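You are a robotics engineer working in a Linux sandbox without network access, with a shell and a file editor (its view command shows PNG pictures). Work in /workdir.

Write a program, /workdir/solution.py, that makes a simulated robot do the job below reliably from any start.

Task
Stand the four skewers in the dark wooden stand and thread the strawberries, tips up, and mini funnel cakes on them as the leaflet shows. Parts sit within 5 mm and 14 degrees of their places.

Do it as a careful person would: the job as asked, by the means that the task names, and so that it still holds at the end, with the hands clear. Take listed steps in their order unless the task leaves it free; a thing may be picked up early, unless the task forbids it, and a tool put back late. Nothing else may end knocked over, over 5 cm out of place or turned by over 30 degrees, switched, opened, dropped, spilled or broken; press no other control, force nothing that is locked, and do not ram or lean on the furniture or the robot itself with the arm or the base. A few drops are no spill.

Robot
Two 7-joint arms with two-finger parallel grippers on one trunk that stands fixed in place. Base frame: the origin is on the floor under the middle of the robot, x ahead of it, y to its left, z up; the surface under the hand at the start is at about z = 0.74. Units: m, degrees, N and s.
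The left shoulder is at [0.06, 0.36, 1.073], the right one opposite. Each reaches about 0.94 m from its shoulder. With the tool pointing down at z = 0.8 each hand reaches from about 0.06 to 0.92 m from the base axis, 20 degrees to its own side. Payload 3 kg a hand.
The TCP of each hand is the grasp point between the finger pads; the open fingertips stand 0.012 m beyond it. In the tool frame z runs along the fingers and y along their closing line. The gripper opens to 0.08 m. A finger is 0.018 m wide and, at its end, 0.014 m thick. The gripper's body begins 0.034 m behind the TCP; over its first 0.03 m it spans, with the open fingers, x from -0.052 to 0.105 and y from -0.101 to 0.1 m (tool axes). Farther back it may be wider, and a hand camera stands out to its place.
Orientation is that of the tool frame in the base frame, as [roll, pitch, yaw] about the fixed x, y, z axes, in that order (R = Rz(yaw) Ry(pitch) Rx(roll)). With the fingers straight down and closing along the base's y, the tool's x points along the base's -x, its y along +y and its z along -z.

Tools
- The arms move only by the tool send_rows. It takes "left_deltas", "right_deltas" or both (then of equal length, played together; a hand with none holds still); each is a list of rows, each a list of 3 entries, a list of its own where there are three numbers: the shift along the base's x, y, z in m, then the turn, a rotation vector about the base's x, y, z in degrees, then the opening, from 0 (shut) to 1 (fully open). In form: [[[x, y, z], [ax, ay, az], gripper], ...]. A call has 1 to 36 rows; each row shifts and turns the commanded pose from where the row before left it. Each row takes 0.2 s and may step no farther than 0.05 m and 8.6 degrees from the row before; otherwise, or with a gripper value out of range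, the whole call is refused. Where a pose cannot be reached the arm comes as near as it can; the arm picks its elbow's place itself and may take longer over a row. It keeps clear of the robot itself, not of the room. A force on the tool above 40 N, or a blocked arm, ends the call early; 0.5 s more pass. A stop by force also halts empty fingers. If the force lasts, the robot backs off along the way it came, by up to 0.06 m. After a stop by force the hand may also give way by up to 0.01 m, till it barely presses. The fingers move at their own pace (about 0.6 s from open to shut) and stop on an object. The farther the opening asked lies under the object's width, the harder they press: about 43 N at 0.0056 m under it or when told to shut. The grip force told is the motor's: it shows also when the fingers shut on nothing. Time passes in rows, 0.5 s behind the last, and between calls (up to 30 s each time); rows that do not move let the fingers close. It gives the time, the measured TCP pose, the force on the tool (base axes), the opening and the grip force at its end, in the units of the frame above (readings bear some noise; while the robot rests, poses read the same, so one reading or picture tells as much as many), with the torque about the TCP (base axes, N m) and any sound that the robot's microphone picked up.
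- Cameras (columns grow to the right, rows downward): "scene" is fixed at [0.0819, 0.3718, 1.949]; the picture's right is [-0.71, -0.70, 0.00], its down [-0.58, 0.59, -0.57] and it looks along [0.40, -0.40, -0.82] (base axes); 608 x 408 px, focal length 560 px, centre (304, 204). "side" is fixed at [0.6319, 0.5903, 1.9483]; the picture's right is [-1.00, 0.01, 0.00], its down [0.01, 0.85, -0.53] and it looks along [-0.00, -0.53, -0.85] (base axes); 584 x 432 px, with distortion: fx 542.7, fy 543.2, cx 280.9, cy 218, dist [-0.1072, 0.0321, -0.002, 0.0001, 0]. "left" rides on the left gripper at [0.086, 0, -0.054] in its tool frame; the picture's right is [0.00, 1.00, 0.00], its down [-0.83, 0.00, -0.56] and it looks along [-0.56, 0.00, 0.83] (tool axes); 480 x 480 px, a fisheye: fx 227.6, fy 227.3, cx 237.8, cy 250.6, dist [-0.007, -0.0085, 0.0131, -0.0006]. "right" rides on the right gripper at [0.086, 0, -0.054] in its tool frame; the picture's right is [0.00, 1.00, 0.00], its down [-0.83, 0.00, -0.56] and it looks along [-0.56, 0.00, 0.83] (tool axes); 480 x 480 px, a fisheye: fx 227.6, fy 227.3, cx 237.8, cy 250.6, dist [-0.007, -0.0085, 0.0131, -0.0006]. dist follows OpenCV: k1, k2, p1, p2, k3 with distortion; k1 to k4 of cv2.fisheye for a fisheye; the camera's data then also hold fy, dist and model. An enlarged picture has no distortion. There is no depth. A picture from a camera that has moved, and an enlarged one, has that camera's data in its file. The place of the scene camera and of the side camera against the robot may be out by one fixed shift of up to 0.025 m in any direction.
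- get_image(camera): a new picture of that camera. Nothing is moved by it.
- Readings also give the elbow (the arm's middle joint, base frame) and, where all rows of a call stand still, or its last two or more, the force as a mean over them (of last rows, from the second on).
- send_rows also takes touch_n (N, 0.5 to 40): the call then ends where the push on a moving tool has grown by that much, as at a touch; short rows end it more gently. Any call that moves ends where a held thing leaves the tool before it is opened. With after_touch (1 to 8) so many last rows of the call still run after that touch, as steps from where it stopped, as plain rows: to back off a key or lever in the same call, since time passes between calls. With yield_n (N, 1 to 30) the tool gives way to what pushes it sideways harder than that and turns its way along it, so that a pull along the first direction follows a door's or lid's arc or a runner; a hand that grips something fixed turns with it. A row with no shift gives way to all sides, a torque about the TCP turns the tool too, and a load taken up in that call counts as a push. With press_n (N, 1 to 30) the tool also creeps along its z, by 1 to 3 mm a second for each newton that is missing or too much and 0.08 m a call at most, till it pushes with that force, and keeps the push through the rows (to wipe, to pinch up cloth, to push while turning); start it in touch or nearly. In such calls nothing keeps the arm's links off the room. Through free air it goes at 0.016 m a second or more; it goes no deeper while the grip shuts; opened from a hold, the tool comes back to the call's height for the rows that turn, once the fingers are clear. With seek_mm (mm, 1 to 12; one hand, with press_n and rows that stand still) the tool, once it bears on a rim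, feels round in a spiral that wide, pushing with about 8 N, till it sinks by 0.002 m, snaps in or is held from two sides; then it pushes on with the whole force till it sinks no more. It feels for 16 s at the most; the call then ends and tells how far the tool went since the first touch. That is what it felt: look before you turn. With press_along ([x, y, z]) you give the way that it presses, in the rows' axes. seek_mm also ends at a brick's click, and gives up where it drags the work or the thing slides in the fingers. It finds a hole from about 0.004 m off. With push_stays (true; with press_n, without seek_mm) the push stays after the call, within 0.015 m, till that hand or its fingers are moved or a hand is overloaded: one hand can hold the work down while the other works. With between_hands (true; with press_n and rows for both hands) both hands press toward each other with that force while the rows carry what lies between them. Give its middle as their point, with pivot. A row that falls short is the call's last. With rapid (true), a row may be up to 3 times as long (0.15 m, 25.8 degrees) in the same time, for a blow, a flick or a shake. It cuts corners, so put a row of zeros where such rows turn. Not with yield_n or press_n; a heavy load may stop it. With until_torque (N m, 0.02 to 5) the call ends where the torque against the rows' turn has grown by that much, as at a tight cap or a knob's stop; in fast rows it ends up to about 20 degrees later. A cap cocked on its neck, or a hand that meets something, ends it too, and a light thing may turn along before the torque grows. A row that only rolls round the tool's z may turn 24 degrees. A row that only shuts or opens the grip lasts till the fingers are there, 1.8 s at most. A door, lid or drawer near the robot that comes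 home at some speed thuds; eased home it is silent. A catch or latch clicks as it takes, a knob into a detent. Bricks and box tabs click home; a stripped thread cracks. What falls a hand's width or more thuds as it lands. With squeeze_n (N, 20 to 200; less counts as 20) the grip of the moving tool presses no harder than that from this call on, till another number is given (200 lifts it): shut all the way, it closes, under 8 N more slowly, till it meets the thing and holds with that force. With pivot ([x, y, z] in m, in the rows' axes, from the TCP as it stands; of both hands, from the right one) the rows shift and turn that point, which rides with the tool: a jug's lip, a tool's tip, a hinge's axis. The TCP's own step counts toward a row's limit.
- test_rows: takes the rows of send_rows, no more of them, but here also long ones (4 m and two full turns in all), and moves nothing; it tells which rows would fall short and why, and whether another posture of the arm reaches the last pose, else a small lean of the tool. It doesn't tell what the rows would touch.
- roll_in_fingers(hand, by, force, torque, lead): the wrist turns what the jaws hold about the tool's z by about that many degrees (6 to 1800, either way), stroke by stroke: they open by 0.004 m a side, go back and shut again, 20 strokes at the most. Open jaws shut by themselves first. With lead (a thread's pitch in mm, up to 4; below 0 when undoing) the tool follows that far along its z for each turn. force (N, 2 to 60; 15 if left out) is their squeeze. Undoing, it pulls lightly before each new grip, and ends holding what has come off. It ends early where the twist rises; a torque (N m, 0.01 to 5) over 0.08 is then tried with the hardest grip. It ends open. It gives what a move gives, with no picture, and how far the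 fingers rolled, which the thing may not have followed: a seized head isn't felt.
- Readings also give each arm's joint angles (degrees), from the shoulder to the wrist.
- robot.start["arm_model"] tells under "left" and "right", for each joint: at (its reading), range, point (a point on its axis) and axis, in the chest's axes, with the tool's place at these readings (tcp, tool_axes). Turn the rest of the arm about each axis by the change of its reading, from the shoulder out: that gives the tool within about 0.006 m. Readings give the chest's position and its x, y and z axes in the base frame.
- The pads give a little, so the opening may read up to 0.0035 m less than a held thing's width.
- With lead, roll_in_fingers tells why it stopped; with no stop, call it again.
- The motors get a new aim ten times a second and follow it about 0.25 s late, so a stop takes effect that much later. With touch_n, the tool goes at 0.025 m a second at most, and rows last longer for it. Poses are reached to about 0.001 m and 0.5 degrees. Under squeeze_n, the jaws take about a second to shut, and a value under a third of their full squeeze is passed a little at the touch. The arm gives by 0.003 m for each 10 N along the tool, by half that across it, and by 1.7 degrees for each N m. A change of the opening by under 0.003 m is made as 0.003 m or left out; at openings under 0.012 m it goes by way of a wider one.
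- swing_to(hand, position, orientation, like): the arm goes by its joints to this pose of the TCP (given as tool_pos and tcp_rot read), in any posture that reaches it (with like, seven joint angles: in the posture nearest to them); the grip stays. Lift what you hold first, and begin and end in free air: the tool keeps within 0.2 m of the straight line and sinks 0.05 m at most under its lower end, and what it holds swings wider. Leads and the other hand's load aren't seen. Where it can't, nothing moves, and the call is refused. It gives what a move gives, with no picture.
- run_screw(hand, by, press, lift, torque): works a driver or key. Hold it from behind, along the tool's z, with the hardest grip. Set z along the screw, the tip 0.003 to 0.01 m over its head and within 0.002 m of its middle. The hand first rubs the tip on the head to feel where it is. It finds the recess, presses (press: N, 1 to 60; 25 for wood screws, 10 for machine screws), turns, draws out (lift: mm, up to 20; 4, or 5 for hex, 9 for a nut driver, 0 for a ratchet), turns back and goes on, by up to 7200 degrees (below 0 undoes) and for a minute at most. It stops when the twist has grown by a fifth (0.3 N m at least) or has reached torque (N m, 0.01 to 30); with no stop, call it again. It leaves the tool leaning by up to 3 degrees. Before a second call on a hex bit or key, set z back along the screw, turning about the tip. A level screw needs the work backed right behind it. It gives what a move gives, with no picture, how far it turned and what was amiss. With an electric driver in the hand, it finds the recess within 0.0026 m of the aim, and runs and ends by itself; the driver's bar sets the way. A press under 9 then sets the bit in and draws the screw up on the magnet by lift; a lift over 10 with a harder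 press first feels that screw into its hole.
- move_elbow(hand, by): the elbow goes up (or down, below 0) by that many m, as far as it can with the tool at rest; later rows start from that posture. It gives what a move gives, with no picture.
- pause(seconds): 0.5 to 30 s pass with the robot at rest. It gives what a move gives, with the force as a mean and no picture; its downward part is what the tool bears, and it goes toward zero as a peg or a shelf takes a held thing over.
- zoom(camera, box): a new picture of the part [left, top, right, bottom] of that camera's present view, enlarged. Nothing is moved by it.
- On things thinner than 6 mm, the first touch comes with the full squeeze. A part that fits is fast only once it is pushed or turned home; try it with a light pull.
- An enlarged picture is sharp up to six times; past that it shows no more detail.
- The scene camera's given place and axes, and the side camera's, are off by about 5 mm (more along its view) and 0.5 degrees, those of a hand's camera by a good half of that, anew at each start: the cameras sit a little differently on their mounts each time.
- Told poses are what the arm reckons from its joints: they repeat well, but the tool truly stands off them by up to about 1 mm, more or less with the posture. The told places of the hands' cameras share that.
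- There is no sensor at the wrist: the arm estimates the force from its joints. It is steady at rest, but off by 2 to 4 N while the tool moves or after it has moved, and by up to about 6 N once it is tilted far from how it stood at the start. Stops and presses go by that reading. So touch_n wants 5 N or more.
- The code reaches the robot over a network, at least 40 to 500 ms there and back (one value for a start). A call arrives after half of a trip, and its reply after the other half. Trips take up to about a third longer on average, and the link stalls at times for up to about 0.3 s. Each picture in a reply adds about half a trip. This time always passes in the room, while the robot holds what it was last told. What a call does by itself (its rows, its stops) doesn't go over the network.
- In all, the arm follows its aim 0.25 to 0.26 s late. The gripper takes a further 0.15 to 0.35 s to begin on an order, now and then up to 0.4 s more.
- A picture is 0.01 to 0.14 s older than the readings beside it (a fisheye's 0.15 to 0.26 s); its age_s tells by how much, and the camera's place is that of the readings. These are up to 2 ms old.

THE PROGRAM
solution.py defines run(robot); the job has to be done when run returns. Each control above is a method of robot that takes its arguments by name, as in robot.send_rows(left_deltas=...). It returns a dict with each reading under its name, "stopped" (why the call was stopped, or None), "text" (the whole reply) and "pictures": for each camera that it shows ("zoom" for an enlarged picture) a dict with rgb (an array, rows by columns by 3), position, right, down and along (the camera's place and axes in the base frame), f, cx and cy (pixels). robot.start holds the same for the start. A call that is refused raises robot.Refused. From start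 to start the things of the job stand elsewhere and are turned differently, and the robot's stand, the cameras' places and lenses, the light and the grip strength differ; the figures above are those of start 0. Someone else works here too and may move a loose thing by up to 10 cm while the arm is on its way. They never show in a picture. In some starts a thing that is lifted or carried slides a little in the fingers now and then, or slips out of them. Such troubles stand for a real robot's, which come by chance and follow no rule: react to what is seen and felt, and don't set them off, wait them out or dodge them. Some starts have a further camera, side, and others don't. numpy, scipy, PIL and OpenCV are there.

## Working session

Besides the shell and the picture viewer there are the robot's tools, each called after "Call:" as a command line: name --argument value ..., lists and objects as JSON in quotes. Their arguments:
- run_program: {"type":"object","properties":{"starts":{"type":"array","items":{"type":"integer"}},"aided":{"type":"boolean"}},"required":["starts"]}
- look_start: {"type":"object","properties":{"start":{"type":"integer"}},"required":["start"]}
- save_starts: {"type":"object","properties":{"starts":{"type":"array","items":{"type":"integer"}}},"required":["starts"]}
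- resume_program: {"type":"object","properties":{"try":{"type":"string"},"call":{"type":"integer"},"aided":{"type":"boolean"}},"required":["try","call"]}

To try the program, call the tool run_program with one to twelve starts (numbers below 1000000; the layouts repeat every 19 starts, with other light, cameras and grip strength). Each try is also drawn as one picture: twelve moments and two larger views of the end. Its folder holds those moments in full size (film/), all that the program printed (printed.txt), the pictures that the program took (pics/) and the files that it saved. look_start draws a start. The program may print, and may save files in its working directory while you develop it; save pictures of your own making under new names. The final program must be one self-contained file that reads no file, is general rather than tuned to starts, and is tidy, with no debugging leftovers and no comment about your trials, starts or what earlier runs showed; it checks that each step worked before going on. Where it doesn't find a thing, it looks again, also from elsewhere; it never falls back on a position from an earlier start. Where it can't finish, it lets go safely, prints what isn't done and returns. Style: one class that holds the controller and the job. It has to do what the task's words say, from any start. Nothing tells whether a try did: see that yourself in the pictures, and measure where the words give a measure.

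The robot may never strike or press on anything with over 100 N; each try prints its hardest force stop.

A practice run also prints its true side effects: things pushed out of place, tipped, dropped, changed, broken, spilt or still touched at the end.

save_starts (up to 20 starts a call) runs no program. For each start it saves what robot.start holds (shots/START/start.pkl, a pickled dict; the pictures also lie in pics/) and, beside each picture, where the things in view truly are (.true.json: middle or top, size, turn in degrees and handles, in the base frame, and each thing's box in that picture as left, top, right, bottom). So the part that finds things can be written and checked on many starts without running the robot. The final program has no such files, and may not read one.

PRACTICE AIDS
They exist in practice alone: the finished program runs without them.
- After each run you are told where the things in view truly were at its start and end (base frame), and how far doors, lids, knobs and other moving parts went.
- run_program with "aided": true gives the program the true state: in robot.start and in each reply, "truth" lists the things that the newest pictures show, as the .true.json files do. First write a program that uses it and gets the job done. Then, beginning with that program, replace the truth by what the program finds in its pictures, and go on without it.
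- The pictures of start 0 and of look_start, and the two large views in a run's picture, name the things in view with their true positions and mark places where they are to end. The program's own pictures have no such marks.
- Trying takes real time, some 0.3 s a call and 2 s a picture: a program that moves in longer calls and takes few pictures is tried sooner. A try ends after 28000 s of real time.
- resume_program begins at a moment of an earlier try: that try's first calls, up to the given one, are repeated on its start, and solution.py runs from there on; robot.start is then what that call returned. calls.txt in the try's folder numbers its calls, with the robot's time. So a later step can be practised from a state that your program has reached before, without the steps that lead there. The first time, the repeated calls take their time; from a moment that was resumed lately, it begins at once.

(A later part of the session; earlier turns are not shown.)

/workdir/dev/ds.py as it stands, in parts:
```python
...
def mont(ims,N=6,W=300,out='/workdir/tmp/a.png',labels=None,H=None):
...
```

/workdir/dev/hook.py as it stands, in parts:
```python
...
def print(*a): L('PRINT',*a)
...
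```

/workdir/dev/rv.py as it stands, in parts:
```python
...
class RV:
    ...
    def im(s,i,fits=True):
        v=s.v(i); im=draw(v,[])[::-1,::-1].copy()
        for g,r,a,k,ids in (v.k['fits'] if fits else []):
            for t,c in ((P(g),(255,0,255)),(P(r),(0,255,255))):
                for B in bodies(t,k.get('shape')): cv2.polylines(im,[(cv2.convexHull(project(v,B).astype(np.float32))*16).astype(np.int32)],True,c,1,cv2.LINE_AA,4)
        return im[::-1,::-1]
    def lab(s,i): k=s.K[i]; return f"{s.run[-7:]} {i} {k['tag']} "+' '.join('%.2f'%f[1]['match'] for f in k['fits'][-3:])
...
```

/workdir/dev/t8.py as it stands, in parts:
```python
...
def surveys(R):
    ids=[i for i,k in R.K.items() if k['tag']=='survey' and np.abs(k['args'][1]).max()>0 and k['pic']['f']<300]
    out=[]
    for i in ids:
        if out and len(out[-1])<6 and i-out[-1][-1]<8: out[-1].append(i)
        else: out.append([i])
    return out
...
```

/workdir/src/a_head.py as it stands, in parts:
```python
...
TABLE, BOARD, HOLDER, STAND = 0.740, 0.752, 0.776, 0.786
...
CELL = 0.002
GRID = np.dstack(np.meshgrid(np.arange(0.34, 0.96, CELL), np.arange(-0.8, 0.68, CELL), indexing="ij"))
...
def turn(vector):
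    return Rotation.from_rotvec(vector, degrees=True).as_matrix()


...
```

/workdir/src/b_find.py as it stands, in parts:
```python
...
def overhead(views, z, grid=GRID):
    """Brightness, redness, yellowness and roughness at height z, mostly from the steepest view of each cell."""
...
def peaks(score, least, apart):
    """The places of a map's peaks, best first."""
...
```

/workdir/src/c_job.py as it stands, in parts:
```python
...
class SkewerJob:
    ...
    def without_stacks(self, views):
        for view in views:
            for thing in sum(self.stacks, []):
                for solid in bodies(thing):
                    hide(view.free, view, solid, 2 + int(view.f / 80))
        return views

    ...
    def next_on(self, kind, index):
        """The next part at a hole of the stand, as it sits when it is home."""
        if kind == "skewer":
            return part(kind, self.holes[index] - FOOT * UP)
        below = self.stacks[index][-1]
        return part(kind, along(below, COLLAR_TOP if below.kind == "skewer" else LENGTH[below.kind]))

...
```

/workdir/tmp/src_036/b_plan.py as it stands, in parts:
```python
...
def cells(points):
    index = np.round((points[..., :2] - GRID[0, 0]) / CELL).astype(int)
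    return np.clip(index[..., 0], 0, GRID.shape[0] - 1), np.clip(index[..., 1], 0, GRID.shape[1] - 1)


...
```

Call:
run_program --starts '[57,58,63,65,66,67,68,69,70,72]' --aided true

```text
start 57: the program ran to its end; ended at 231 s after 157 calls; force stops 0; side effects: none; picture: runs/038_start57/film.png
truly, at the start (base frame, m): bamboo skewer middle [0.6, -0.075, 0.818], turned -90.0 degrees; cored strawberry middle [0.533, 0.02, 0.763], turned -136.0 degrees; mini funnel cake middle [0.516, -0.332, 0.748], turned -106.0 degrees; cored strawberry middle [0.621, 0.041, 0.769], turned 99.0 degrees; bamboo skewer middle [0.6, -0.145, 0.818], turned -90.0 degrees; mini funnel cake middle [0.588, -0.445, 0.76], turned -175.0 degrees; cored strawberry middle [0.64, 0.246, 0.769], turned -172.0 degrees; mini funnel cake middle [0.652, -0.533, 0.76], turned -157.0 degrees; bamboo skewer middle [0.6, -0.215, 0.818], turned -90.0 degrees; mini funnel cake middle [0.666, -0.423, 0.76], turned 102.0 degrees; cored strawberry middle [0.842, 0.081, 0.769], turned 72.0 degrees; mini funnel cake middle [0.843, -0.496, 0.76], turned -36.0 degrees; bamboo skewer middle [0.6, -0.285, 0.818], turned -90.0 degrees; cored strawberry middle [0.683, 0.046, 0.769], turned -7.0 degrees; mini funnel cake middle [0.737, -0.597, 0.76], turned -48.0 degrees; cored strawberry middle [0.767, 0.141, 0.769], turned -138.0 degrees
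truly, at the end (base frame, m): bamboo skewer middle [0.74, -0.066, 0.828], turned -111.0 degrees; cored strawberry middle [0.533, 0.02, 0.763], turned -136.0 degrees; mini funnel cake middle [0.516, -0.332, 0.748], turned -106.0 degrees; cored strawberry middle [0.621, 0.041, 0.769], turned 99.0 degrees; bamboo skewer middle [0.74, -0.142, 0.828], turned -135.0 degrees; mini funnel cake middle [0.588, -0.445, 0.76], turned -175.0 degrees; cored strawberry middle [0.64, 0.246, 0.769], turned -172.0 degrees; mini funnel cake middle [0.652, -0.533, 0.76], turned -157.0 degrees; bamboo skewer middle [0.642, -0.139, 0.762], turned -160.0 degrees; mini funnel cake middle [0.666, -0.423, 0.76], turned 102.0 degrees; cored strawberry middle [0.842, 0.081, 0.769], turned 72.0 degrees; mini funnel cake middle [0.843, -0.496, 0.76], turned -36.0 degrees; bamboo skewer middle [0.631, -0.208, 0.762], turned 119.0 degrees; cored strawberry middle [0.683, 0.046, 0.769], turned -7.0 degrees; mini funnel cake middle [0.737, -0.597, 0.76], turned -48.0 degrees; cored strawberry middle [0.767, 0.141, 0.769], turned -138.0 degrees

start 58: the program ran to its end; ended at 173 s after 144 calls; force stops 0; side effects: none; picture: runs/038_start58/film.png
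truly, at the start (base frame, m): bamboo skewer middle [0.55, -0.025, 0.818], turned -90.0 degrees; cored strawberry middle [0.559, 0.026, 0.769], turned -164.0 degrees; mini funnel cake middle [0.58, -0.306, 0.76], turned -36.0 degrees; cored strawberry middle [0.576, 0.12, 0.769], turned -37.0 degrees; bamboo skewer middle [0.55, -0.095, 0.818], turned -90.0 degrees; mini funnel cake middle [0.602, -0.423, 0.76], turned -23.0 degrees; cored strawberry middle [0.58, 0.314, 0.763], turned 59.0 degrees; mini funnel cake middle [0.574, -0.54, 0.76], turned -142.0 degrees; bamboo skewer middle [0.55, -0.165, 0.818], turned -90.0 degrees; mini funnel cake middle [0.697, -0.351, 0.76], turned 111.0 degrees; cored strawberry middle [0.625, 0.221, 0.769], turned 154.0 degrees; mini funnel cake middle [0.69, -0.429, 0.76], turned 178.0 degrees; bamboo skewer middle [0.55, -0.235, 0.818], turned -90.0 degrees; cored strawberry middle [0.674, 0.109, 0.769], turned -161.0 degrees; mini funnel cake middle [0.774, -0.484, 0.76], turned -1.0 degrees; cored strawberry middle [0.753, 0.216, 0.769], turned -70.0 degrees
truly, at the end (base frame, m): bamboo skewer middle [0.69, -0.016, 0.828], turned -118.0 degrees; cored strawberry middle [0.559, 0.026, 0.769], turned -164.0 degrees; mini funnel cake middle [0.58, -0.306, 0.76], turned -36.0 degrees; cored strawberry middle [0.576, 0.12, 0.769], turned -37.0 degrees; bamboo skewer middle [0.69, -0.092, 0.828], turned -69.0 degrees; mini funnel cake middle [0.602, -0.423, 0.76], turned -23.0 degrees; cored strawberry middle [0.58, 0.315, 0.763], turned 59.0 degrees; mini funnel cake middle [0.574, -0.54, 0.76], turned -142.0 degrees; bamboo skewer middle [0.631, -0.162, 0.818], turned -79.0 degrees; mini funnel cake middle [0.697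, -0.351, 0.76], turned 111.0 degrees; cored strawberry middle [0.625, 0.221, 0.769], turned 154.0 degrees; mini funnel cake middle [0.69, -0.429, 0.76], turned 178.0 degrees; bamboo skewer middle [0.572, -0.239, 0.818], turned -85.0 degrees; cored strawberry middle [0.674, 0.109, 0.769], turned -161.0 degrees; mini funnel cake middle [0.774, -0.484, 0.76], turned -1.0 degrees; cored strawberry middle [0.753, 0.216, 0.769], turned -70.0 degrees

start 63: the program ran to its end; ended at 206 s after 145 calls; force stops 0; side effects: none; picture: runs/038_start63/film.png
truly, at the start (base frame, m): bamboo skewer middle [0.55, 0.025, 0.818], turned -90.0 degrees; cored strawberry middle [0.588, 0.297, 0.769], turned -175.0 degrees; mini funnel cake middle [0.579, -0.267, 0.76], turned 159.0 degrees; cored strawberry middle [0.471, 0.107, 0.757], turned -102.0 degrees; bamboo skewer middle [0.55, -0.045, 0.818], turned -90.0 degrees; mini funnel cake middle [0.602, -0.373, 0.76], turned -23.0 degrees; cored strawberry middle [0.531, 0.135, 0.769], turned 114.0 degrees; mini funnel cake middle [0.595, -0.451, 0.76], turned 44.0 degrees; bamboo skewer middle [0.55, -0.115, 0.818], turned -90.0 degrees; mini funnel cake middle [0.779, -0.307, 0.76], turned 59.0 degrees; cored strawberry middle [0.76, 0.171, 0.769], turned -17.0 degrees; mini funnel cake middle [0.69, -0.379, 0.76], turned 178.0 degrees; bamboo skewer middle [0.55, -0.185, 0.818], turned -90.0 degrees; cored strawberry middle [0.675, 0.222, 0.769], turned 57.0 degrees; mini funnel cake middle [0.744, -0.457, 0.76], turned 105.0 degrees; cored strawberry middle [0.681, 0.336, 0.769], turned -172.0 degrees
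truly, at the end (base frame, m): bamboo skewer middle [0.69, 0.034, 0.828], turned -69.0 degrees; cored strawberry middle [0.588, 0.297, 0.769], turned -175.0 degrees; mini funnel cake middle [0.579, -0.267, 0.76], turned 159.0 degrees; cored strawberry middle [0.471, 0.107, 0.757], turned -102.0 degrees; bamboo skewer middle [0.69, -0.042, 0.828], turned -71.0 degrees; mini funnel cake middle [0.602, -0.373, 0.76], turned -23.0 degrees; cored strawberry middle [0.531, 0.135, 0.769], turned 114.0 degrees; mini funnel cake middle [0.595, -0.451, 0.76], turned 44.0 degrees; bamboo skewer middle [0.63, -0.112, 0.818], turned -79.0 degrees; mini funnel cake middle [0.779, -0.307, 0.76], turned 59.0 degrees; cored strawberry middle [0.76, 0.171, 0.769], turned -17.0 degrees; mini funnel cake middle [0.69, -0.379, 0.76], turned 178.0 degrees; bamboo skewer middle [0.574, -0.186, 0.818], turned -94.0 degrees; cored strawberry middle [0.675, 0.222, 0.769], turned 57.0 degrees; mini funnel cake middle [0.744, -0.457, 0.76], turned 105.0 degrees; cored strawberry middle [0.681, 0.336, 0.769], turned -172.0 degrees

start 65: the program ran to its end; ended at 238 s after 158 calls; force stops 0; side effects: none; picture: runs/038_start65/film.png
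truly, at the start (base frame, m): bamboo skewer middle [0.55, -0.125, 0.818], turned -90.0 degrees; cored strawberry middle [0.604, 0.079, 0.769], turned 176.0 degrees; mini funnel cake middle [0.507, -0.441, 0.76], turned -32.0 degrees; cored strawberry middle [0.457, -0.011, 0.756], turned -100.0 degrees; bamboo skewer middle [0.55, -0.195, 0.818], turned -90.0 degrees; mini funnel cake middle [0.556, -0.516, 0.76], turned -90.0 degrees; cored strawberry middle [0.601, 0.181, 0.769], turned 134.0 degrees; mini funnel cake middle [0.582, -0.675, 0.755], turned 55.0 degrees; bamboo skewer middle [0.55, -0.265, 0.818], turned -90.0 degrees; mini funnel cake middle [0.684, -0.512, 0.76], turned 126.0 degrees; cored strawberry middle [0.629, 0.024, 0.769], turned 170.0 degrees; mini funnel cake middle [0.788, -0.54, 0.76], turned 31.0 degrees; bamboo skewer middle [0.55, -0.335, 0.818], turned -90.0 degrees; cored strawberry middle [0.79, 0.029, 0.769], turned -150.0 degrees; mini funnel cake middle [0.724, -0.622, 0.76], turned 163.0 degrees; cored strawberry middle [0.69, 0.087, 0.769], turned 50.0 degrees
truly, at the end (base frame, m): bamboo skewer middle [0.69, -0.116, 0.828], turned -81.0 degrees; cored strawberry middle [0.604, 0.079, 0.769], turned 176.0 degrees; mini funnel cake middle [0.507, -0.441, 0.76], turned -32.0 degrees; cored strawberry middle [0.457, -0.011, 0.756], turned -100.0 degrees; bamboo skewer middle [0.69, -0.192, 0.828], turned -75.0 degrees; mini funnel cake middle [0.556, -0.516, 0.76], turned -90.0 degrees; cored strawberry middle [0.601, 0.181, 0.769], turned 134.0 degrees; mini funnel cake middle [0.582, -0.675, 0.755], turned 55.0 degrees; bamboo skewer middle [0.62, -0.323, 0.777], turned -147.0 degrees; mini funnel cake middle [0.684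, -0.512, 0.76], turned 126.0 degrees; cored strawberry middle [0.629, 0.024, 0.769], turned 170.0 degrees; mini funnel cake middle [0.788, -0.54, 0.76], turned 31.0 degrees; bamboo skewer middle [0.568, -0.268, 0.762], turned 166.0 degrees; cored strawberry middle [0.79, 0.029, 0.769], turned -150.0 degrees; mini funnel cake middle [0.724, -0.622, 0.76], turned 163.0 degrees; cored strawberry middle [0.69, 0.087, 0.769], turned 50.0 degrees

start 66: the program ran to its end; ended at 224 s after 156 calls; force stops 0; side effects: none; picture: runs/038_start66/film.png
truly, at the start (base frame, m): bamboo skewer middle [0.55, -0.075, 0.818], turned -90.0 degrees; cored strawberry middle [0.602, 0.096, 0.769], turned 47.0 degrees; mini funnel cake middle [0.494, -0.364, 0.758], turned 4.0 degrees; cored strawberry middle [0.454, -0.013, 0.757], turned -27.0 degrees; bamboo skewer middle [0.55, -0.145, 0.818], turned -90.0 degrees; mini funnel cake middle [0.496, -0.452, 0.759], turned -13.0 degrees; cored strawberry middle [0.577, 0.01, 0.769], turned 145.0 degrees; mini funnel cake middle [0.555, -0.599, 0.76], turned -150.0 degrees; bamboo skewer middle [0.55, -0.215, 0.818], turned -90.0 degrees; mini funnel cake middle [0.769, -0.402, 0.76], turned 28.0 degrees; cored strawberry middle [0.696, 0.191, 0.769], turned -170.0 degrees; mini funnel cake middle [0.733, -0.621, 0.756], turned -54.0 degrees; bamboo skewer middle [0.55, -0.285, 0.818], turned -90.0 degrees; cored strawberry middle [0.64, 0.177, 0.769], turned -87.0 degrees; mini funnel cake middle [0.783, -0.498, 0.76], turned 44.0 degrees; cored strawberry middle [0.786, 0.235, 0.769], turned 88.0 degrees
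truly, at the end (base frame, m): bamboo skewer middle [0.69, -0.066, 0.828], turned -120.0 degrees; cored strawberry middle [0.602, 0.096, 0.769], turned 47.0 degrees; mini funnel cake middle [0.494, -0.364, 0.758], turned 4.0 degrees; cored strawberry middle [0.454, -0.013, 0.757], turned -27.0 degrees; bamboo skewer middle [0.69, -0.142, 0.828], turned -124.0 degrees; mini funnel cake middle [0.496, -0.452, 0.759], turned -13.0 degrees; cored strawberry middle [0.577, 0.01, 0.769], turned 145.0 degrees; mini funnel cake middle [0.555, -0.599, 0.76], turned -150.0 degrees; bamboo skewer middle [0.546, -0.19, 0.761], turned -109.0 degrees; mini funnel cake middle [0.769, -0.402, 0.76], turned 28.0 degrees; cored strawberry middle [0.696, 0.191, 0.769], turned -170.0 degrees; mini funnel cake middle [0.733, -0.621, 0.756], turned -54.0 degrees; bamboo skewer middle [0.615, -0.368, 0.762], turned -23.0 degrees; cored strawberry middle [0.64, 0.177, 0.769], turned -87.0 degrees; mini funnel cake middle [0.783, -0.498, 0.76], turned 44.0 degrees; cored strawberry middle [0.786, 0.235, 0.769], turned 88.0 degrees

start 67: the program ran to its end; ended at 180 s after 148 calls; force stops 0; side effects: none; picture: runs/038_start67/film.png
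truly, at the start (base frame, m): bamboo skewer middle [0.55, -0.025, 0.818], turned -90.0 degrees; cored strawberry middle [0.59, 0.293, 0.769], turned 86.0 degrees; mini funnel cake middle [0.518, -0.311, 0.76], turned 114.0 degrees; cored strawberry middle [0.475, 0.115, 0.757], turned -58.0 degrees; bamboo skewer middle [0.55, -0.095, 0.818], turned -90.0 degrees; mini funnel cake middle [0.602, -0.423, 0.76], turned -23.0 degrees; cored strawberry middle [0.541, 0.083, 0.769], turned 11.0 degrees; mini funnel cake middle [0.571, -0.541, 0.76], turned -169.0 degrees; bamboo skewer middle [0.55, -0.165, 0.818], turned -90.0 degrees; mini funnel cake middle [0.783, -0.557, 0.76], turned 74.0 degrees; cored strawberry middle [0.753, 0.123, 0.769], turned 172.0 degrees; mini funnel cake middle [0.709, -0.352, 0.76], turned 146.0 degrees; bamboo skewer middle [0.55, -0.235, 0.818], turned -90.0 degrees; cored strawberry middle [0.778, 0.283, 0.769], turned -46.0 degrees; mini funnel cake middle [0.764, -0.431, 0.76], turned -1.0 degrees; cored strawberry middle [0.692, 0.111, 0.769], turned 138.0 degrees
truly, at the end (base frame, m): bamboo skewer middle [0.69, -0.016, 0.828], turned -65.0 degrees; cored strawberry middle [0.59, 0.293, 0.769], turned 86.0 degrees; mini funnel cake middle [0.518, -0.311, 0.76], turned 114.0 degrees; cored strawberry middle [0.475, 0.115, 0.757], turned -58.0 degrees; bamboo skewer middle [0.69, -0.092, 0.828], turned -107.0 degrees; mini funnel cake middle [0.602, -0.423, 0.76], turned -23.0 degrees; cored strawberry middle [0.541, 0.083, 0.769], turned 11.0 degrees; mini funnel cake middle [0.571, -0.541, 0.76], turned -169.0 degrees; bamboo skewer middle [0.546, -0.184, 0.761], turned -78.0 degrees; mini funnel cake middle [0.783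, -0.557, 0.76], turned 74.0 degrees; cored strawberry middle [0.753, 0.123, 0.769], turned 172.0 degrees; mini funnel cake middle [0.709, -0.352, 0.76], turned 146.0 degrees; bamboo skewer middle [0.575, -0.236, 0.818], turned -94.0 degrees; cored strawberry middle [0.778, 0.283, 0.769], turned -46.0 degrees; mini funnel cake middle [0.764, -0.431, 0.76], turned -1.0 degrees; cored strawberry middle [0.692, 0.111, 0.769], turned 138.0 degrees

start 68: the program ran to its end; ended at 204 s after 151 calls; force stops 0; side effects: none; picture: runs/038_start68/film.png
truly, at the start (base frame, m): bamboo skewer middle [0.55, -0.075, 0.818], turned -90.0 degrees; cored strawberry middle [0.538, 0.073, 0.769], turned -146.0 degrees; mini funnel cake middle [0.477, -0.326, 0.754], turned 92.0 degrees; cored strawberry middle [0.483, -0.004, 0.763], turned -52.0 degrees; bamboo skewer middle [0.55, -0.145, 0.818], turned -90.0 degrees; mini funnel cake middle [0.566, -0.501, 0.76], turned -56.0 degrees; cored strawberry middle [0.602, 0.142, 0.769], turned 160.0 degrees; mini funnel cake middle [0.575, -0.644, 0.748], turned -7.0 degrees; bamboo skewer middle [0.55, -0.215, 0.818], turned -90.0 degrees; mini funnel cake middle [0.697, -0.401, 0.76], turned 111.0 degrees; cored strawberry middle [0.697, 0.041, 0.769], turned 111.0 degrees; mini funnel cake middle [0.69, -0.479, 0.76], turned 178.0 degrees; bamboo skewer middle [0.55, -0.285, 0.818], turned -90.0 degrees; cored strawberry middle [0.701, 0.108, 0.769], turned -15.0 degrees; mini funnel cake middle [0.732, -0.621, 0.756], turned -20.0 degrees; cored strawberry middle [0.753, 0.179, 0.769], turned 91.0 degrees
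truly, at the end (base frame, m): bamboo skewer middle [0.69, -0.065, 0.828], turned -107.0 degrees; cored strawberry middle [0.538, 0.073, 0.769], turned -146.0 degrees; mini funnel cake middle [0.477, -0.326, 0.754], turned 92.0 degrees; cored strawberry middle [0.483, -0.004, 0.763], turned -52.0 degrees; bamboo skewer middle [0.69, -0.142, 0.828], turned -129.0 degrees; mini funnel cake middle [0.566, -0.501, 0.76], turned -56.0 degrees; cored strawberry middle [0.602, 0.142, 0.769], turned 160.0 degrees; mini funnel cake middle [0.575, -0.644, 0.748], turned -7.0 degrees; bamboo skewer middle [0.584, -0.148, 0.762], turned -152.0 degrees; mini funnel cake middle [0.697, -0.401, 0.76], turned 111.0 degrees; cored strawberry middle [0.697, 0.041, 0.769], turned 111.0 degrees; mini funnel cake middle [0.69, -0.479, 0.76], turned 178.0 degrees; bamboo skewer middle [0.574, -0.287, 0.818], turned -88.0 degrees; cored strawberry middle [0.701, 0.108, 0.769], turned -15.0 degrees; mini funnel cake middle [0.732, -0.621, 0.756], turned -20.0 degrees; cored strawberry middle [0.753, 0.179, 0.769], turned 91.0 degrees

start 69: the program ran to its end; ended at 181 s after 150 calls; force stops 0; side effects: none; picture: runs/038_start69/film.png
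truly, at the start (base frame, m): bamboo skewer middle [0.6, -0.025, 0.818], turned -90.0 degrees; cored strawberry middle [0.533, 0.069, 0.763], turned -131.0 degrees; mini funnel cake middle [0.617, -0.319, 0.76], turned -172.0 degrees; cored strawberry middle [0.559, 0.142, 0.769], turned -89.0 degrees; bamboo skewer middle [0.6, -0.095, 0.818], turned -90.0 degrees; mini funnel cake middle [0.625, -0.478, 0.76], turned 105.0 degrees; cored strawberry middle [0.617, 0.249, 0.769], turned 167.0 degrees; mini funnel cake middle [0.645, -0.57, 0.756], turned -87.0 degrees; bamboo skewer middle [0.6, -0.165, 0.818], turned -90.0 degrees; mini funnel cake middle [0.734, -0.369, 0.76], turned -72.0 degrees; cored strawberry middle [0.669, 0.178, 0.769], turned 70.0 degrees; mini funnel cake middle [0.72, -0.547, 0.76], turned -106.0 degrees; bamboo skewer middle [0.6, -0.235, 0.818], turned -90.0 degrees; cored strawberry middle [0.765, 0.163, 0.769], turned -55.0 degrees; mini funnel cake middle [0.824, -0.469, 0.76], turned 156.0 degrees; cored strawberry middle [0.832, 0.235, 0.769], turned 81.0 degrees
truly, at the end (base frame, m): bamboo skewer middle [0.74, -0.016, 0.828], turned -69.0 degrees; cored strawberry middle [0.533, 0.069, 0.763], turned -131.0 degrees; mini funnel cake middle [0.617, -0.319, 0.76], turned -172.0 degrees; cored strawberry middle [0.559, 0.142, 0.769], turned -89.0 degrees; bamboo skewer middle [0.74, -0.092, 0.828], turned -96.0 degrees; mini funnel cake middle [0.625, -0.478, 0.76], turned 105.0 degrees; cored strawberry middle [0.617, 0.249, 0.769], turned 167.0 degrees; mini funnel cake middle [0.645, -0.57, 0.756], turned -87.0 degrees; bamboo skewer middle [0.676, -0.156, 0.818], turned -93.0 degrees; mini funnel cake middle [0.734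, -0.369, 0.76], turned -72.0 degrees; cored strawberry middle [0.669, 0.178, 0.769], turned 70.0 degrees; mini funnel cake middle [0.72, -0.547, 0.76], turned -106.0 degrees; bamboo skewer middle [0.682, -0.291, 0.762], turned -140.0 degrees; cored strawberry middle [0.765, 0.163, 0.769], turned -55.0 degrees; mini funnel cake middle [0.824, -0.469, 0.76], turned 156.0 degrees; cored strawberry middle [0.832, 0.235, 0.769], turned 81.0 degrees

start 70: the program ran to its end; ended at 178 s after 157 calls; force stops 0; side effects: none; picture: runs/038_start70/film.png
truly, at the start (base frame, m): bamboo skewer middle [0.55, -0.075, 0.818], turned -90.0 degrees; cored strawberry middle [0.58, 0.096, 0.769], turned -162.0 degrees; mini funnel cake middle [0.585, -0.354, 0.76], turned -173.0 degrees; cored strawberry middle [0.51, 0.096, 0.769], turned -170.0 degrees; bamboo skewer middle [0.55, -0.145, 0.818], turned -90.0 degrees; mini funnel cake middle [0.61, -0.527, 0.76], turned 114.0 degrees; cored strawberry middle [0.573, 0.22, 0.769], turned -172.0 degrees; mini funnel cake middle [0.574, -0.619, 0.757], turned 111.0 degrees; bamboo skewer middle [0.55, -0.215, 0.818], turned -90.0 degrees; mini funnel cake middle [0.772, -0.48, 0.76], turned 3.0 degrees; cored strawberry middle [0.608, -0.025, 0.769], turned -40.0 degrees; mini funnel cake middle [0.722, -0.403, 0.76], turned -20.0 degrees; bamboo skewer middle [0.55, -0.285, 0.818], turned -90.0 degrees; cored strawberry middle [0.792, 0.055, 0.769], turned -121.0 degrees; mini funnel cake middle [0.768, -0.594, 0.76], turned 154.0 degrees; cored strawberry middle [0.757, 0.142, 0.769], turned -35.0 degrees
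truly, at the end (base frame, m): bamboo skewer middle [0.69, -0.065, 0.828], turned -95.0 degrees; cored strawberry middle [0.58, 0.096, 0.769], turned -162.0 degrees; mini funnel cake middle [0.585, -0.354, 0.76], turned -173.0 degrees; cored strawberry middle [0.51, 0.096, 0.769], turned -170.0 degrees; bamboo skewer middle [0.69, -0.142, 0.828], turned -84.0 degrees; mini funnel cake middle [0.61, -0.527, 0.76], turned 114.0 degrees; cored strawberry middle [0.573, 0.22, 0.769], turned -172.0 degrees; mini funnel cake middle [0.574, -0.619, 0.757], turned 111.0 degrees; bamboo skewer middle [0.634, -0.139, 0.762], turned 10.0 degrees; mini funnel cake middle [0.772, -0.48, 0.76], turned 3.0 degrees; cored strawberry middle [0.608, -0.025, 0.769], turned -40.0 degrees; mini funnel cake middle [0.722, -0.403, 0.76], turned -20.0 degrees; bamboo skewer middle [0.591, -0.209, 0.762], turned 145.0 degrees; cored strawberry middle [0.792, 0.055, 0.769], turned -121.0 degrees; mini funnel cake middle [0.768, -0.594, 0.76], turned 154.0 degrees; cored strawberry middle [0.757, 0.142, 0.769], turned -35.0 degrees

start 72: the program ran to its end; ended at 232 s after 159 calls; force stops 0; side effects: none; picture: runs/038_start72/film.png
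truly, at the start (base frame, m): bamboo skewer middle [0.55, 0.075, 0.818], turned -90.0 degrees; cored strawberry middle [0.575, 0.132, 0.769], turned 78.0 degrees; mini funnel cake middle [0.514, -0.195, 0.76], turned 87.0 degrees; cored strawberry middle [0.483, 0.177, 0.763], turned 158.0 degrees; bamboo skewer middle [0.55, 0.005, 0.818], turned -90.0 degrees; mini funnel cake middle [0.571, -0.487, 0.748], turned 162.0 degrees; cored strawberry middle [0.596, 0.324, 0.769], turned -9.0 degrees; mini funnel cake middle [0.557, -0.385, 0.76], turned -176.0 degrees; bamboo skewer middle [0.55, -0.065, 0.818], turned -90.0 degrees; mini funnel cake middle [0.775, -0.311, 0.76], turned 171.0 degrees; cored strawberry middle [0.623, 0.219, 0.769], turned 121.0 degrees; mini funnel cake middle [0.642, -0.387, 0.76], turned 161.0 degrees; bamboo skewer middle [0.55, -0.135, 0.818], turned -90.0 degrees; cored strawberry middle [0.699, 0.234, 0.769], turned 159.0 degrees; mini funnel cake middle [0.795, -0.429, 0.76], turned -111.0 degrees; cored strawberry middle [0.787, 0.365, 0.769], turned -139.0 degrees
truly, at the end (base frame, m): bamboo skewer middle [0.69, 0.084, 0.828], turned -67.0 degrees; cored strawberry middle [0.575, 0.132, 0.769], turned 78.0 degrees; mini funnel cake middle [0.514, -0.195, 0.76], turned 86.0 degrees; cored strawberry middle [0.483, 0.177, 0.763], turned 158.0 degrees; bamboo skewer middle [0.69, 0.009, 0.828], turned -85.0 degrees; mini funnel cake middle [0.571, -0.487, 0.748], turned 162.0 degrees; cored strawberry middle [0.596, 0.324, 0.769], turned -9.0 degrees; mini funnel cake middle [0.557, -0.385, 0.76], turned -176.0 degrees; bamboo skewer middle [0.607, 0.014, 0.762], turned -179.0 degrees; mini funnel cake middle [0.775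, -0.311, 0.76], turned 171.0 degrees; cored strawberry middle [0.623, 0.219, 0.769], turned 121.0 degrees; mini funnel cake middle [0.642, -0.387, 0.76], turned 161.0 degrees; bamboo skewer middle [0.56, -0.225, 0.762], turned 160.0 degrees; cored strawberry middle [0.699, 0.234, 0.769], turned 159.0 degrees; mini funnel cake middle [0.795, -0.429, 0.76], turned -111.0 degrees; cored strawberry middle [0.787, 0.365, 0.769], turned -139.0 degrees
```

```bash
cd /workdir; grep -E "VIEWS|skip|CRASH" runs/038*/log.txt | cut -c1-140; cd dev; cat > t16.py <<'E'
from t8 import *
import re
def cases():
    out=[]
    for run in sorted(glob.glob('/workdir/runs/038_*')):
        for m in re.finditer(r'VIEWS (\[.*?\]) (\[.*?\]) (\d+)',open(run+'/log.txt').read()): out.append((run.split('/')[-1],eval(m[1]),np.array(eval(m[2])),int(m[3])))
    return out
if __name__=='__main__':
    ims=[];lab=[]
    for run,ids,c,t in cases(): R=RV(run); ims.append(R.im(ids[1],False)); lab.append(f'{run[-2:]} {ids[1]} t{t}')
    mont(ims,5,300,labels=lab)
E
python3 t16.py
```

```text
runs/038_start57/log.txt: 221.9 VIEWS [69, 70, 71] [0.642, -0.139, 0.762] 97
runs/038_start57/log.txt: 230.0 VIEWS [72, 73, 74] [0.631, -0.208, 0.762] 97
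runs/038_start65/log.txt: 230.6 VIEWS [69, 70, 71] [0.62, -0.323, 0.777] 73
runs/038_start65/log.txt: 237.4 VIEWS [72, 73, 74] [0.568, -0.268, 0.762] 97
runs/038_start66/log.txt: 216.5 VIEWS [69, 70, 71] [0.546, -0.19, 0.761] 97
runs/038_start66/log.txt: 223.7 VIEWS [72, 73, 74] [0.615, -0.368, 0.762] 97
runs/038_start67/log.txt: 179.9 VIEWS [69, 70, 71] [0.546, -0.184, 0.761] 97
runs/038_start68/log.txt: 203.8 VIEWS [69, 70, 71] [0.584, -0.148, 0.762] 97
runs/038_start69/log.txt: 180.4 VIEWS [69, 70, 71] [0.682, -0.291, 0.762] 97
runs/038_start70/log.txt: 173.7 VIEWS [69, 70, 71] [0.634, -0.139, 0.762] 97
runs/038_start70/log.txt: 178.2 VIEWS [72, 73, 74] [0.591, -0.209, 0.762] 97
runs/038_start72/log.txt: 218.9 VIEWS [69, 70, 71] [0.607, 0.014, 0.762] 97
runs/038_start72/log.txt: 231.0 VIEWS [72, 73, 74] [0.56, -0.225, 0.762] 97
```

View /workdir/tmp/a.png

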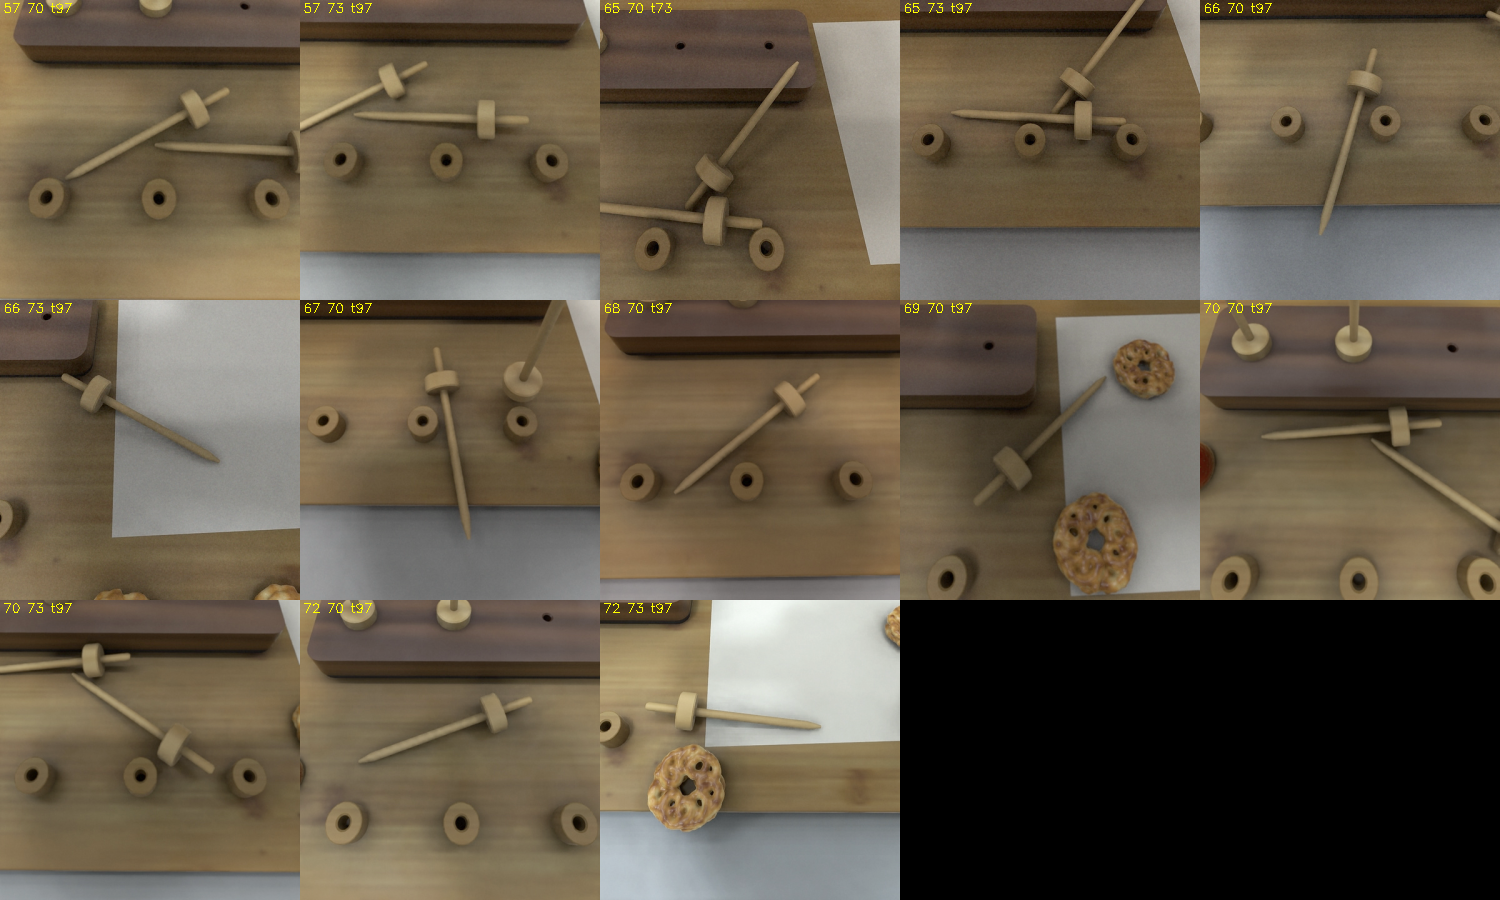

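```bash
cd /workdir/dev; cat > t17.py <<'E'
from t16 import *
def slid(image,by):
    return cv2.warpAffine(image,np.float32([[1,0,-by[1]/CELL],[0,1,-by[0]/CELL]]),image.shape[1::-1])
def line_mean(image,way,length):
    n=int(length/CELL/2)+1; spots=np.moveaxis(np.mgrid[-n:n+1,-n:n+1],0,2)
    kernel=np.clip(1-np.abs(spots@[-way[1],way[0]]),0,1)*(np.abs(spots@way)<length/CELL/2)
    return cv2.filter2D(image,-1,np.float32(kernel/kernel.sum()))
def sticks(views,cap=0.1,off=0.006,mode=0):
    top=overhead(views,BOARD+0.009); wood=(top[...,2]>0.2)&(top[...,1]<0.6)
    ways=[turn([0,0,y])[:2,:2] for y in range(0,180,4)]; S=[]
    for w in ways:
        c=line_mean(np.ascontiguousarray(top[...,[0,2]]),w[:,0],0.012)
        l,r=c-slid(c,off*w[:,1]),c-slid(c,-off*w[:,1])
        ridge=np.clip(np.minimum(l,r).max(2),0,cap)/cap*wood
        if mode==0: S.append(line_mean(ridge,w[:,0],0.11))
        else:
            m=line_mean(ridge,w[:,0],0.11); S.append(m-0.5*np.maximum(*(slid(line_mean(ridge,w[:,0],0.04),k*0.1*w[:,0]) for k in (-1,1))))
    S=np.array(S); return S.max(0),S.argmax(0)*4
def setup(run):
    R=RV(run); S=surveys(R); j=job([R.v(i) for i in S[0]]); V=[R.v(i) for i in S[1]]
    T=[eval(l.split('TRUE')[1]) for l in open(f'/workdir/runs/{run}/log.txt') if 'TRUE' in l]
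    if not T: T=[x for x in R.K[47]['truth'] if 'skewer' in x['name']]
    for i in range(4):
        if any(np.linalg.norm(x['centre'][:2]-j.holes[i,:2])<0.01 for x in T): j.stacks[i].append(j.next_on('skewer',i))
    return R,j,j.without_stacks(V),T
RUNS=sorted({c[0] for c in cases()})+['036_start60']
if __name__=='__main__':
  for run in RUNS:
    R,j,V,T=setup(run); depth=(GRID-j.board.middle)@j.board.axes[:,0]
    for kw in (dict(),dict(cap=0.06),dict(cap=0.15,off=0.007),dict(mode=1)):
        t0=time.time(); sc,hd=sticks(V,**kw); sc*=depth<j.board.half[0]-0.005
        out=''
        for p,v in peaks(sc,0.1,0.06)[:5]:
            d=[np.linalg.norm(p-x['centre'][:2]) for x in T]; x=T[np.argmin(d)]
            out+=' %.2f'%v+(('*%.0f'%(min(d)*1000) if x['tilt']>10 else 'S') if min(d)<0.06 else '(%.0f,%.0f,%d)'%(*(p-j.holes.mean(0)[:2])*1000,hd[cells(p)]))
        print(run[-2:],out,'%.1fs'%(time.time()-t0))
E
python3 t17.py
```

```text
57  1.00(-90,-422,0) 0.92*4 0.92*17 0.69(-22,-420,0) 0.63(-6,-158,0) 1.2s
57  1.00(-92,-422,0) 0.95*6 0.94*17 0.88(32,-78,88) 0.79(-186,352,88) 1.1s
57  1.00(-86,-422,0) 0.90*17 0.85*6 0.67(-24,-420,0) 0.58(-6,-158,0) 1.2s
57  0.97(-88,-424,0) 0.90*10 0.78*10 0.67(-24,-420,0) 0.61(-2,-158,0) 1.9s
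65  1.00(-38,-420,0) 0.99*33 0.96*10 0.89(-32,-12,88) 0.76S 1.2s
65  1.00(-40,-420,0) 1.00*33 0.98*6 0.96(-32,-12,88) 0.90S 1.2s
65  1.00(-36,-420,0) 0.99*33 0.96*4 0.66(114,10,88) 0.63(-30,-34,92) 1.2s
65  0.99(-22,-418,0) 0.90*6 0.85*23 0.78(-32,-36,88) 0.74(-82,-422,0) 2.0s
66  1.00(-52,-424,0) 0.93*3 0.90(8,-424,0) 0.83*8 0.64S 1.1s
66  1.00(-54,-422,0) 0.97*3 0.92(6,-424,0) 0.86*8 0.85(30,-56,88) 1.1s
66  1.00(-52,-424,0) 0.91*3 0.88(8,-424,0) 0.79*8 0.60S 1.1s
66  0.91*3 0.85(-28,-422,0) 0.82*12 0.67(-88,-426,4) 0.63(32,-424,176) 2.0s
67  1.00(-38,-424,0) 0.95*10 0.82(22,-422,0) 0.80(4,430,0) 0.73(-98,-424,0) 1.1s
67  1.00(-40,-424,0) 0.99*10 0.98(4,430,0) 0.93(28,-84,88) 0.86S 1.2s
67  1.00(-36,-424,0) 0.92*8 0.80(24,-422,0) 0.70(-96,-424,0) 0.56(28,-86,88) 1.1s
67  0.95*10 0.85(-40,-424,0) 0.80(4,430,0) 0.77(20,-422,4) 0.63(-100,-422,176) 2.0s
68  1.00(-90,-424,0) 0.93*16 0.88(-30,-424,0) 0.68(-4,-158,0) 0.59*45 1.1s
68  1.00(-92,-422,0) 0.94*12 0.91(-32,-424,0) 0.88(42,430,0) 0.84(-36,-76,88) 1.2s
68  1.00(-88,-424,0) 0.91*16 0.87(-28,-424,0) 0.62(-4,-158,0) 0.59(-36,-80,88) 1.1s
68  0.94(-68,-422,0) 0.90*9 0.72(6,-424,176) 0.67(-6,-158,0) 0.56(42,430,0) 2.0s
69  0.67(-92,426,0) 0.65*8 0.62(-32,426,0) 0.60(-62,-424,12) 0.59(20,-46,168) 1.1s
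69  0.95(-92,426,0) 0.90(-32,426,0) 0.81(28,426,0) 0.78(22,-46,168) 0.76(-62,-424,12) 1.2s
69  0.60(0,-420,0) 0.57*8 0.52(-62,-424,12) 0.52(20,-46,168) 0.46(60,-418,4) 1.1s
69  0.65*8 0.60(-62,-424,12) 0.59(20,-46,168) 0.59(0,-420,0) 0.44(-122,-428,164) 2.0s
70  1.00(-36,-422,0) 0.99*4 0.97*7 0.88(24,-422,0) 0.58*59 1.2s
70  1.00(-38,-424,0) 1.00*4 0.99*7 0.96(22,-422,0) 0.78(114,36,92) 1.2s
70  1.00(-34,-422,0) 0.98*4 0.95*7 0.82(26,-422,0) 0.57*59 1.3s
70  0.98*4 0.94(-8,-422,0) 0.88*7 0.67(-80,-424,4) 0.62(52,-420,4) 2.1s
72  0.99(-50,-426,0) 0.99*6 0.89(10,-424,0) 0.88*4 0.68(-8,-160,0) 1.2s
72  1.00(-50,-426,0) 1.00*3 0.93*4 0.92(116,2,88) 0.90(10,-424,0) 1.1s
72  0.99(-50,-426,0) 0.97*6 0.89(10,-424,0) 0.83*5 0.58*55 1.1s
72  0.98*3 0.96(-2,-424,0) 0.87*4 0.75(-62,-426,4) 0.64(12,-160,0) 1.9s
60  0.99(-10,-426,0) 0.89*9 0.75(-86,-428,0) 0.70*59 0.67(50,-426,0) 1.2s
60  1.00(-12,-426,0) 0.97*9 0.83(48,-426,0) 0.76*59 0.76(-90,-428,0) 1.1s
60  0.99(-12,-426,0) 0.87*11 0.74(-84,-428,0) 0.68*57 0.61(48,-426,0) 1.2s
60  0.85(8,-426,0) 0.83*9 0.67(-66,-428,0) 0.63(-6,-160,0) 0.61(4,-20,156) 2.0s
```

```bash
cd /workdir/dev; cat > t18.py <<'E'
from t17 import *
def sticks(views,cap=0.12,ccap=0.1,mode=0,lat=0.009,off=0.011,pw=0.5):
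    top=overhead(views,BOARD+0.011); wood=(top[...,2]>0.2)&(top[...,1]<0.6); im=np.ascontiguousarray(top[...,[0,2]])
    def ridge(way,length,off,cap,signed=True):
        c=line_mean(im,way,length); a=off*np.array([-way[1],way[0]]); l,r=c-slid(c,a),c-slid(c,-a)
        v=np.minimum(l,r)
        if not signed: v=np.maximum(v,np.minimum(-l,-r)*(mode==1)) if mode<2 else np.minimum(np.abs(l),np.abs(r))
        return np.clip(v.max(2)/cap,0,1)*wood
    S=[]
    for y in range(0,180,4):
        w=turn([0,0,y])[:2,:2]; shaft=ridge(w[:,0],0.012,0.006,cap); shaft=line_mean(shaft,w[:,0],0.08)
        c=ridge(w[:,1],0.006,off,ccap,False); a,b=slid(c,lat*w[:,1]),slid(c,-lat*w[:,1]); c=0.7*np.minimum(a,b)+0.3*np.maximum(a,b)
        for k in (1,-1): S.append(slid(shaft,k*0.019*w[:,0])*slid(c,-k*0.036*w[:,0])**pw)
    S=np.array(S); a=S.argmax(0); return S.max(0),a//2*4+a%2*180
if __name__=='__main__':
  for run in RUNS:
    R,j,V,T=setup(run); depth=(GRID-j.board.middle)@j.board.axes[:,0]
    for kw in (dict(),dict(mode=2),dict(off=0.013,lat=0.008),dict(ccap=0.06,pw=1)):
        t0=time.time(); sc,hd=sticks(V,**kw); sc*=depth<j.board.half[0]-0.005
        out=''
        for p,v in peaks(sc,0.1,0.06)[:5]:
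            d=[np.linalg.norm(p-x['centre'][:2]) for x in T]; x=T[np.argmin(d)]
            out+=' %.2f'%v+(('*%.0f/%d'%(min(d)*1000,hd[cells(p)]) if x['tilt']>10 else 'S') if min(d)<0.06 else '(%.0f,%.0f,%d)'%(*(p-j.holes.mean(0)[:2])*1000,hd[cells(p)]))
        print(run[-2:],out,'%.1fs'%(time.time()-t0))
E
python3 t18.py
```

```text
57  0.99(-54,-420,180) 0.97*4/120 0.94*2/92 0.49(16,-418,0) 0.41(28,-122,88) 1.8s
57  1.00(-62,-422,180) 0.97*4/120 0.94*2/92 0.66(-128,94,304) 0.58(-10,-158,0) 1.8s
57  1.00(-56,-422,180) 0.97*4/120 0.94*2/92 0.49(16,-418,0) 0.44(32,-158,180) 1.7s
57  0.99(-54,-420,180) 0.97*4/120 0.94*2/92 0.49(16,-418,0) 0.41(28,-122,88) 1.7s
65  0.92*6/324 0.90*2/88 0.58(-12,-130,144) 0.55(-4,-418,180) 0.55(-70,-418,0) 1.7s
65  0.94*12/88 0.92*6/324 0.87(-14,-128,144) 0.65(-98,-424,8) 0.57(18,-416,184) 1.7s
65  0.93*6/324 0.91*4/88 0.55(-72,-420,0) 0.55(-4,-418,180) 0.51(-12,-130,144) 1.6s
65  0.91*6/324 0.90*2/88 0.49(26,-122,88) 0.49(-86,-424,8) 0.45(-34,-22,88) 1.7s
66  1.00(-80,-422,0) 0.97*6/164 0.80(14,-424,180) 0.77*5/240 0.46(26,-124,88) 1.8s
66  1.00(-80,-424,0) 0.97*6/164 0.83(16,-424,180) 0.79*2/240 0.53(-78,-28,168) 1.7s
66  1.00(-80,-422,0) 0.97*6/164 0.94(10,-422,180) 0.79*5/240 0.48(-68,-30,168) 1.7s
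66  1.00(-80,-422,0) 0.97*6/164 0.85(14,-424,180) 0.78*2/240 0.48(-68,-30,168) 1.6s
67  0.90*6/192 0.76(-98,-422,356) 0.68(38,-420,184) 0.58(-70,-44,188) 0.46(26,-122,88) 1.7s
67  1.00(28,-422,180) 0.95(-80,-424,0) 0.90*6/192 0.66(-78,-44,192) 0.47(26,-118,88) 1.7s
67  0.91*8/188 0.86(-98,-422,0) 0.79(42,-422,180) 0.59(-72,-44,188) 0.46(26,-120,88) 1.7s
67  0.90*6/192 0.78(-98,-422,356) 0.75(38,-420,184) 0.58(-70,-44,188) 0.46(26,-122,88) 1.7s
68  0.98*4/128 0.47(-90,-424,4) 0.45(0,-420,180) 0.41(24,-120,88) 0.31(-150,84,312) 1.8s
68  0.98*4/128 0.66(16,-422,180) 0.63(10,-158,180) 0.61(-66,-18,128) 0.55(-110,-422,0) 1.7s
68  0.98*4/128 0.58(10,-422,180) 0.47(-92,-424,4) 0.46(34,-158,180) 0.35(-150,84,312) 1.6s
68  0.98*4/128 0.41(24,-120,88) 0.36(6,-424,176) 0.32(72,-158,180) 0.27(-62,-26,300) 1.7s
69  0.63(6,-418,0) 0.57(-64,-424,192) 0.50S 0.45*2/308 0.34S 1.8s
69  0.65(0,-420,0) 0.60(-74,-426,12) 0.55(10,-44,348) 0.53*8/308 0.44S 1.7s
69  0.65(6,-420,0) 0.57(-64,-424,192) 0.52(8,-44,348) 0.47*2/308 0.40S 1.8s
69  0.65(6,-418,0) 0.59(-64,-424,192) 0.50S 0.45*5/308 0.35S 1.8s
70  1.00*2/96 0.83*6/60 0.66(42,-422,180) 0.51(-60,-420,0) 0.42(-134,-86,244) 1.8s
70  1.00(24,-420,180) 1.00*2/96 0.86*8/56 0.70(-66,-424,4) 0.66(-136,-90,60) 1.7s
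70  1.00*2/96 0.87*6/60 0.76(30,-420,180) 0.53(-76,-424,0) 0.44(-134,-84,240) 1.8s
70  1.00*2/96 0.86*6/60 0.61(40,-422,180) 0.43(-134,-86,244) 0.39(-92,-426,4) 1.9s
72  0.95*3/112 0.93*3/264 0.55(-80,-426,0) 0.46(26,-122,88) 0.45(42,-424,180) 1.9s
72  0.95*3/112 0.93*1/264 0.68(44,-422,184) 0.64(-102,104,288) 0.61(-56,-16,116) 1.9s
72  0.96*4/112 0.90*3/264 0.55(-80,-426,0) 0.46(26,-122,88) 0.44(44,-424,180) 1.8s
72  0.95*3/264 0.95*3/112 0.46(26,-122,88) 0.36(58,-420,188) 0.35(-92,-430,4) 1.9s
60  0.82*9/328 0.54(-66,-428,0) 0.33(32,-160,180) 0.28(34,-426,180) 0.27(2,-30,144) 1.9s
60  0.92*21/328 0.66*42/336 0.54(-66,-428,0) 0.52(10,-160,180) 0.47(16,-426,180) 1.9s
60  0.82*9/328 0.54(-66,-428,0) 0.39(32,-160,180) 0.29(34,-424,184) 0.28(36,422,8) 1.8s
60  0.82*9/328 0.30(-66,-428,0) 0.27(32,-160,180) 0.27(42,-38,156) 0.25(34,422,8) 2.0s
```

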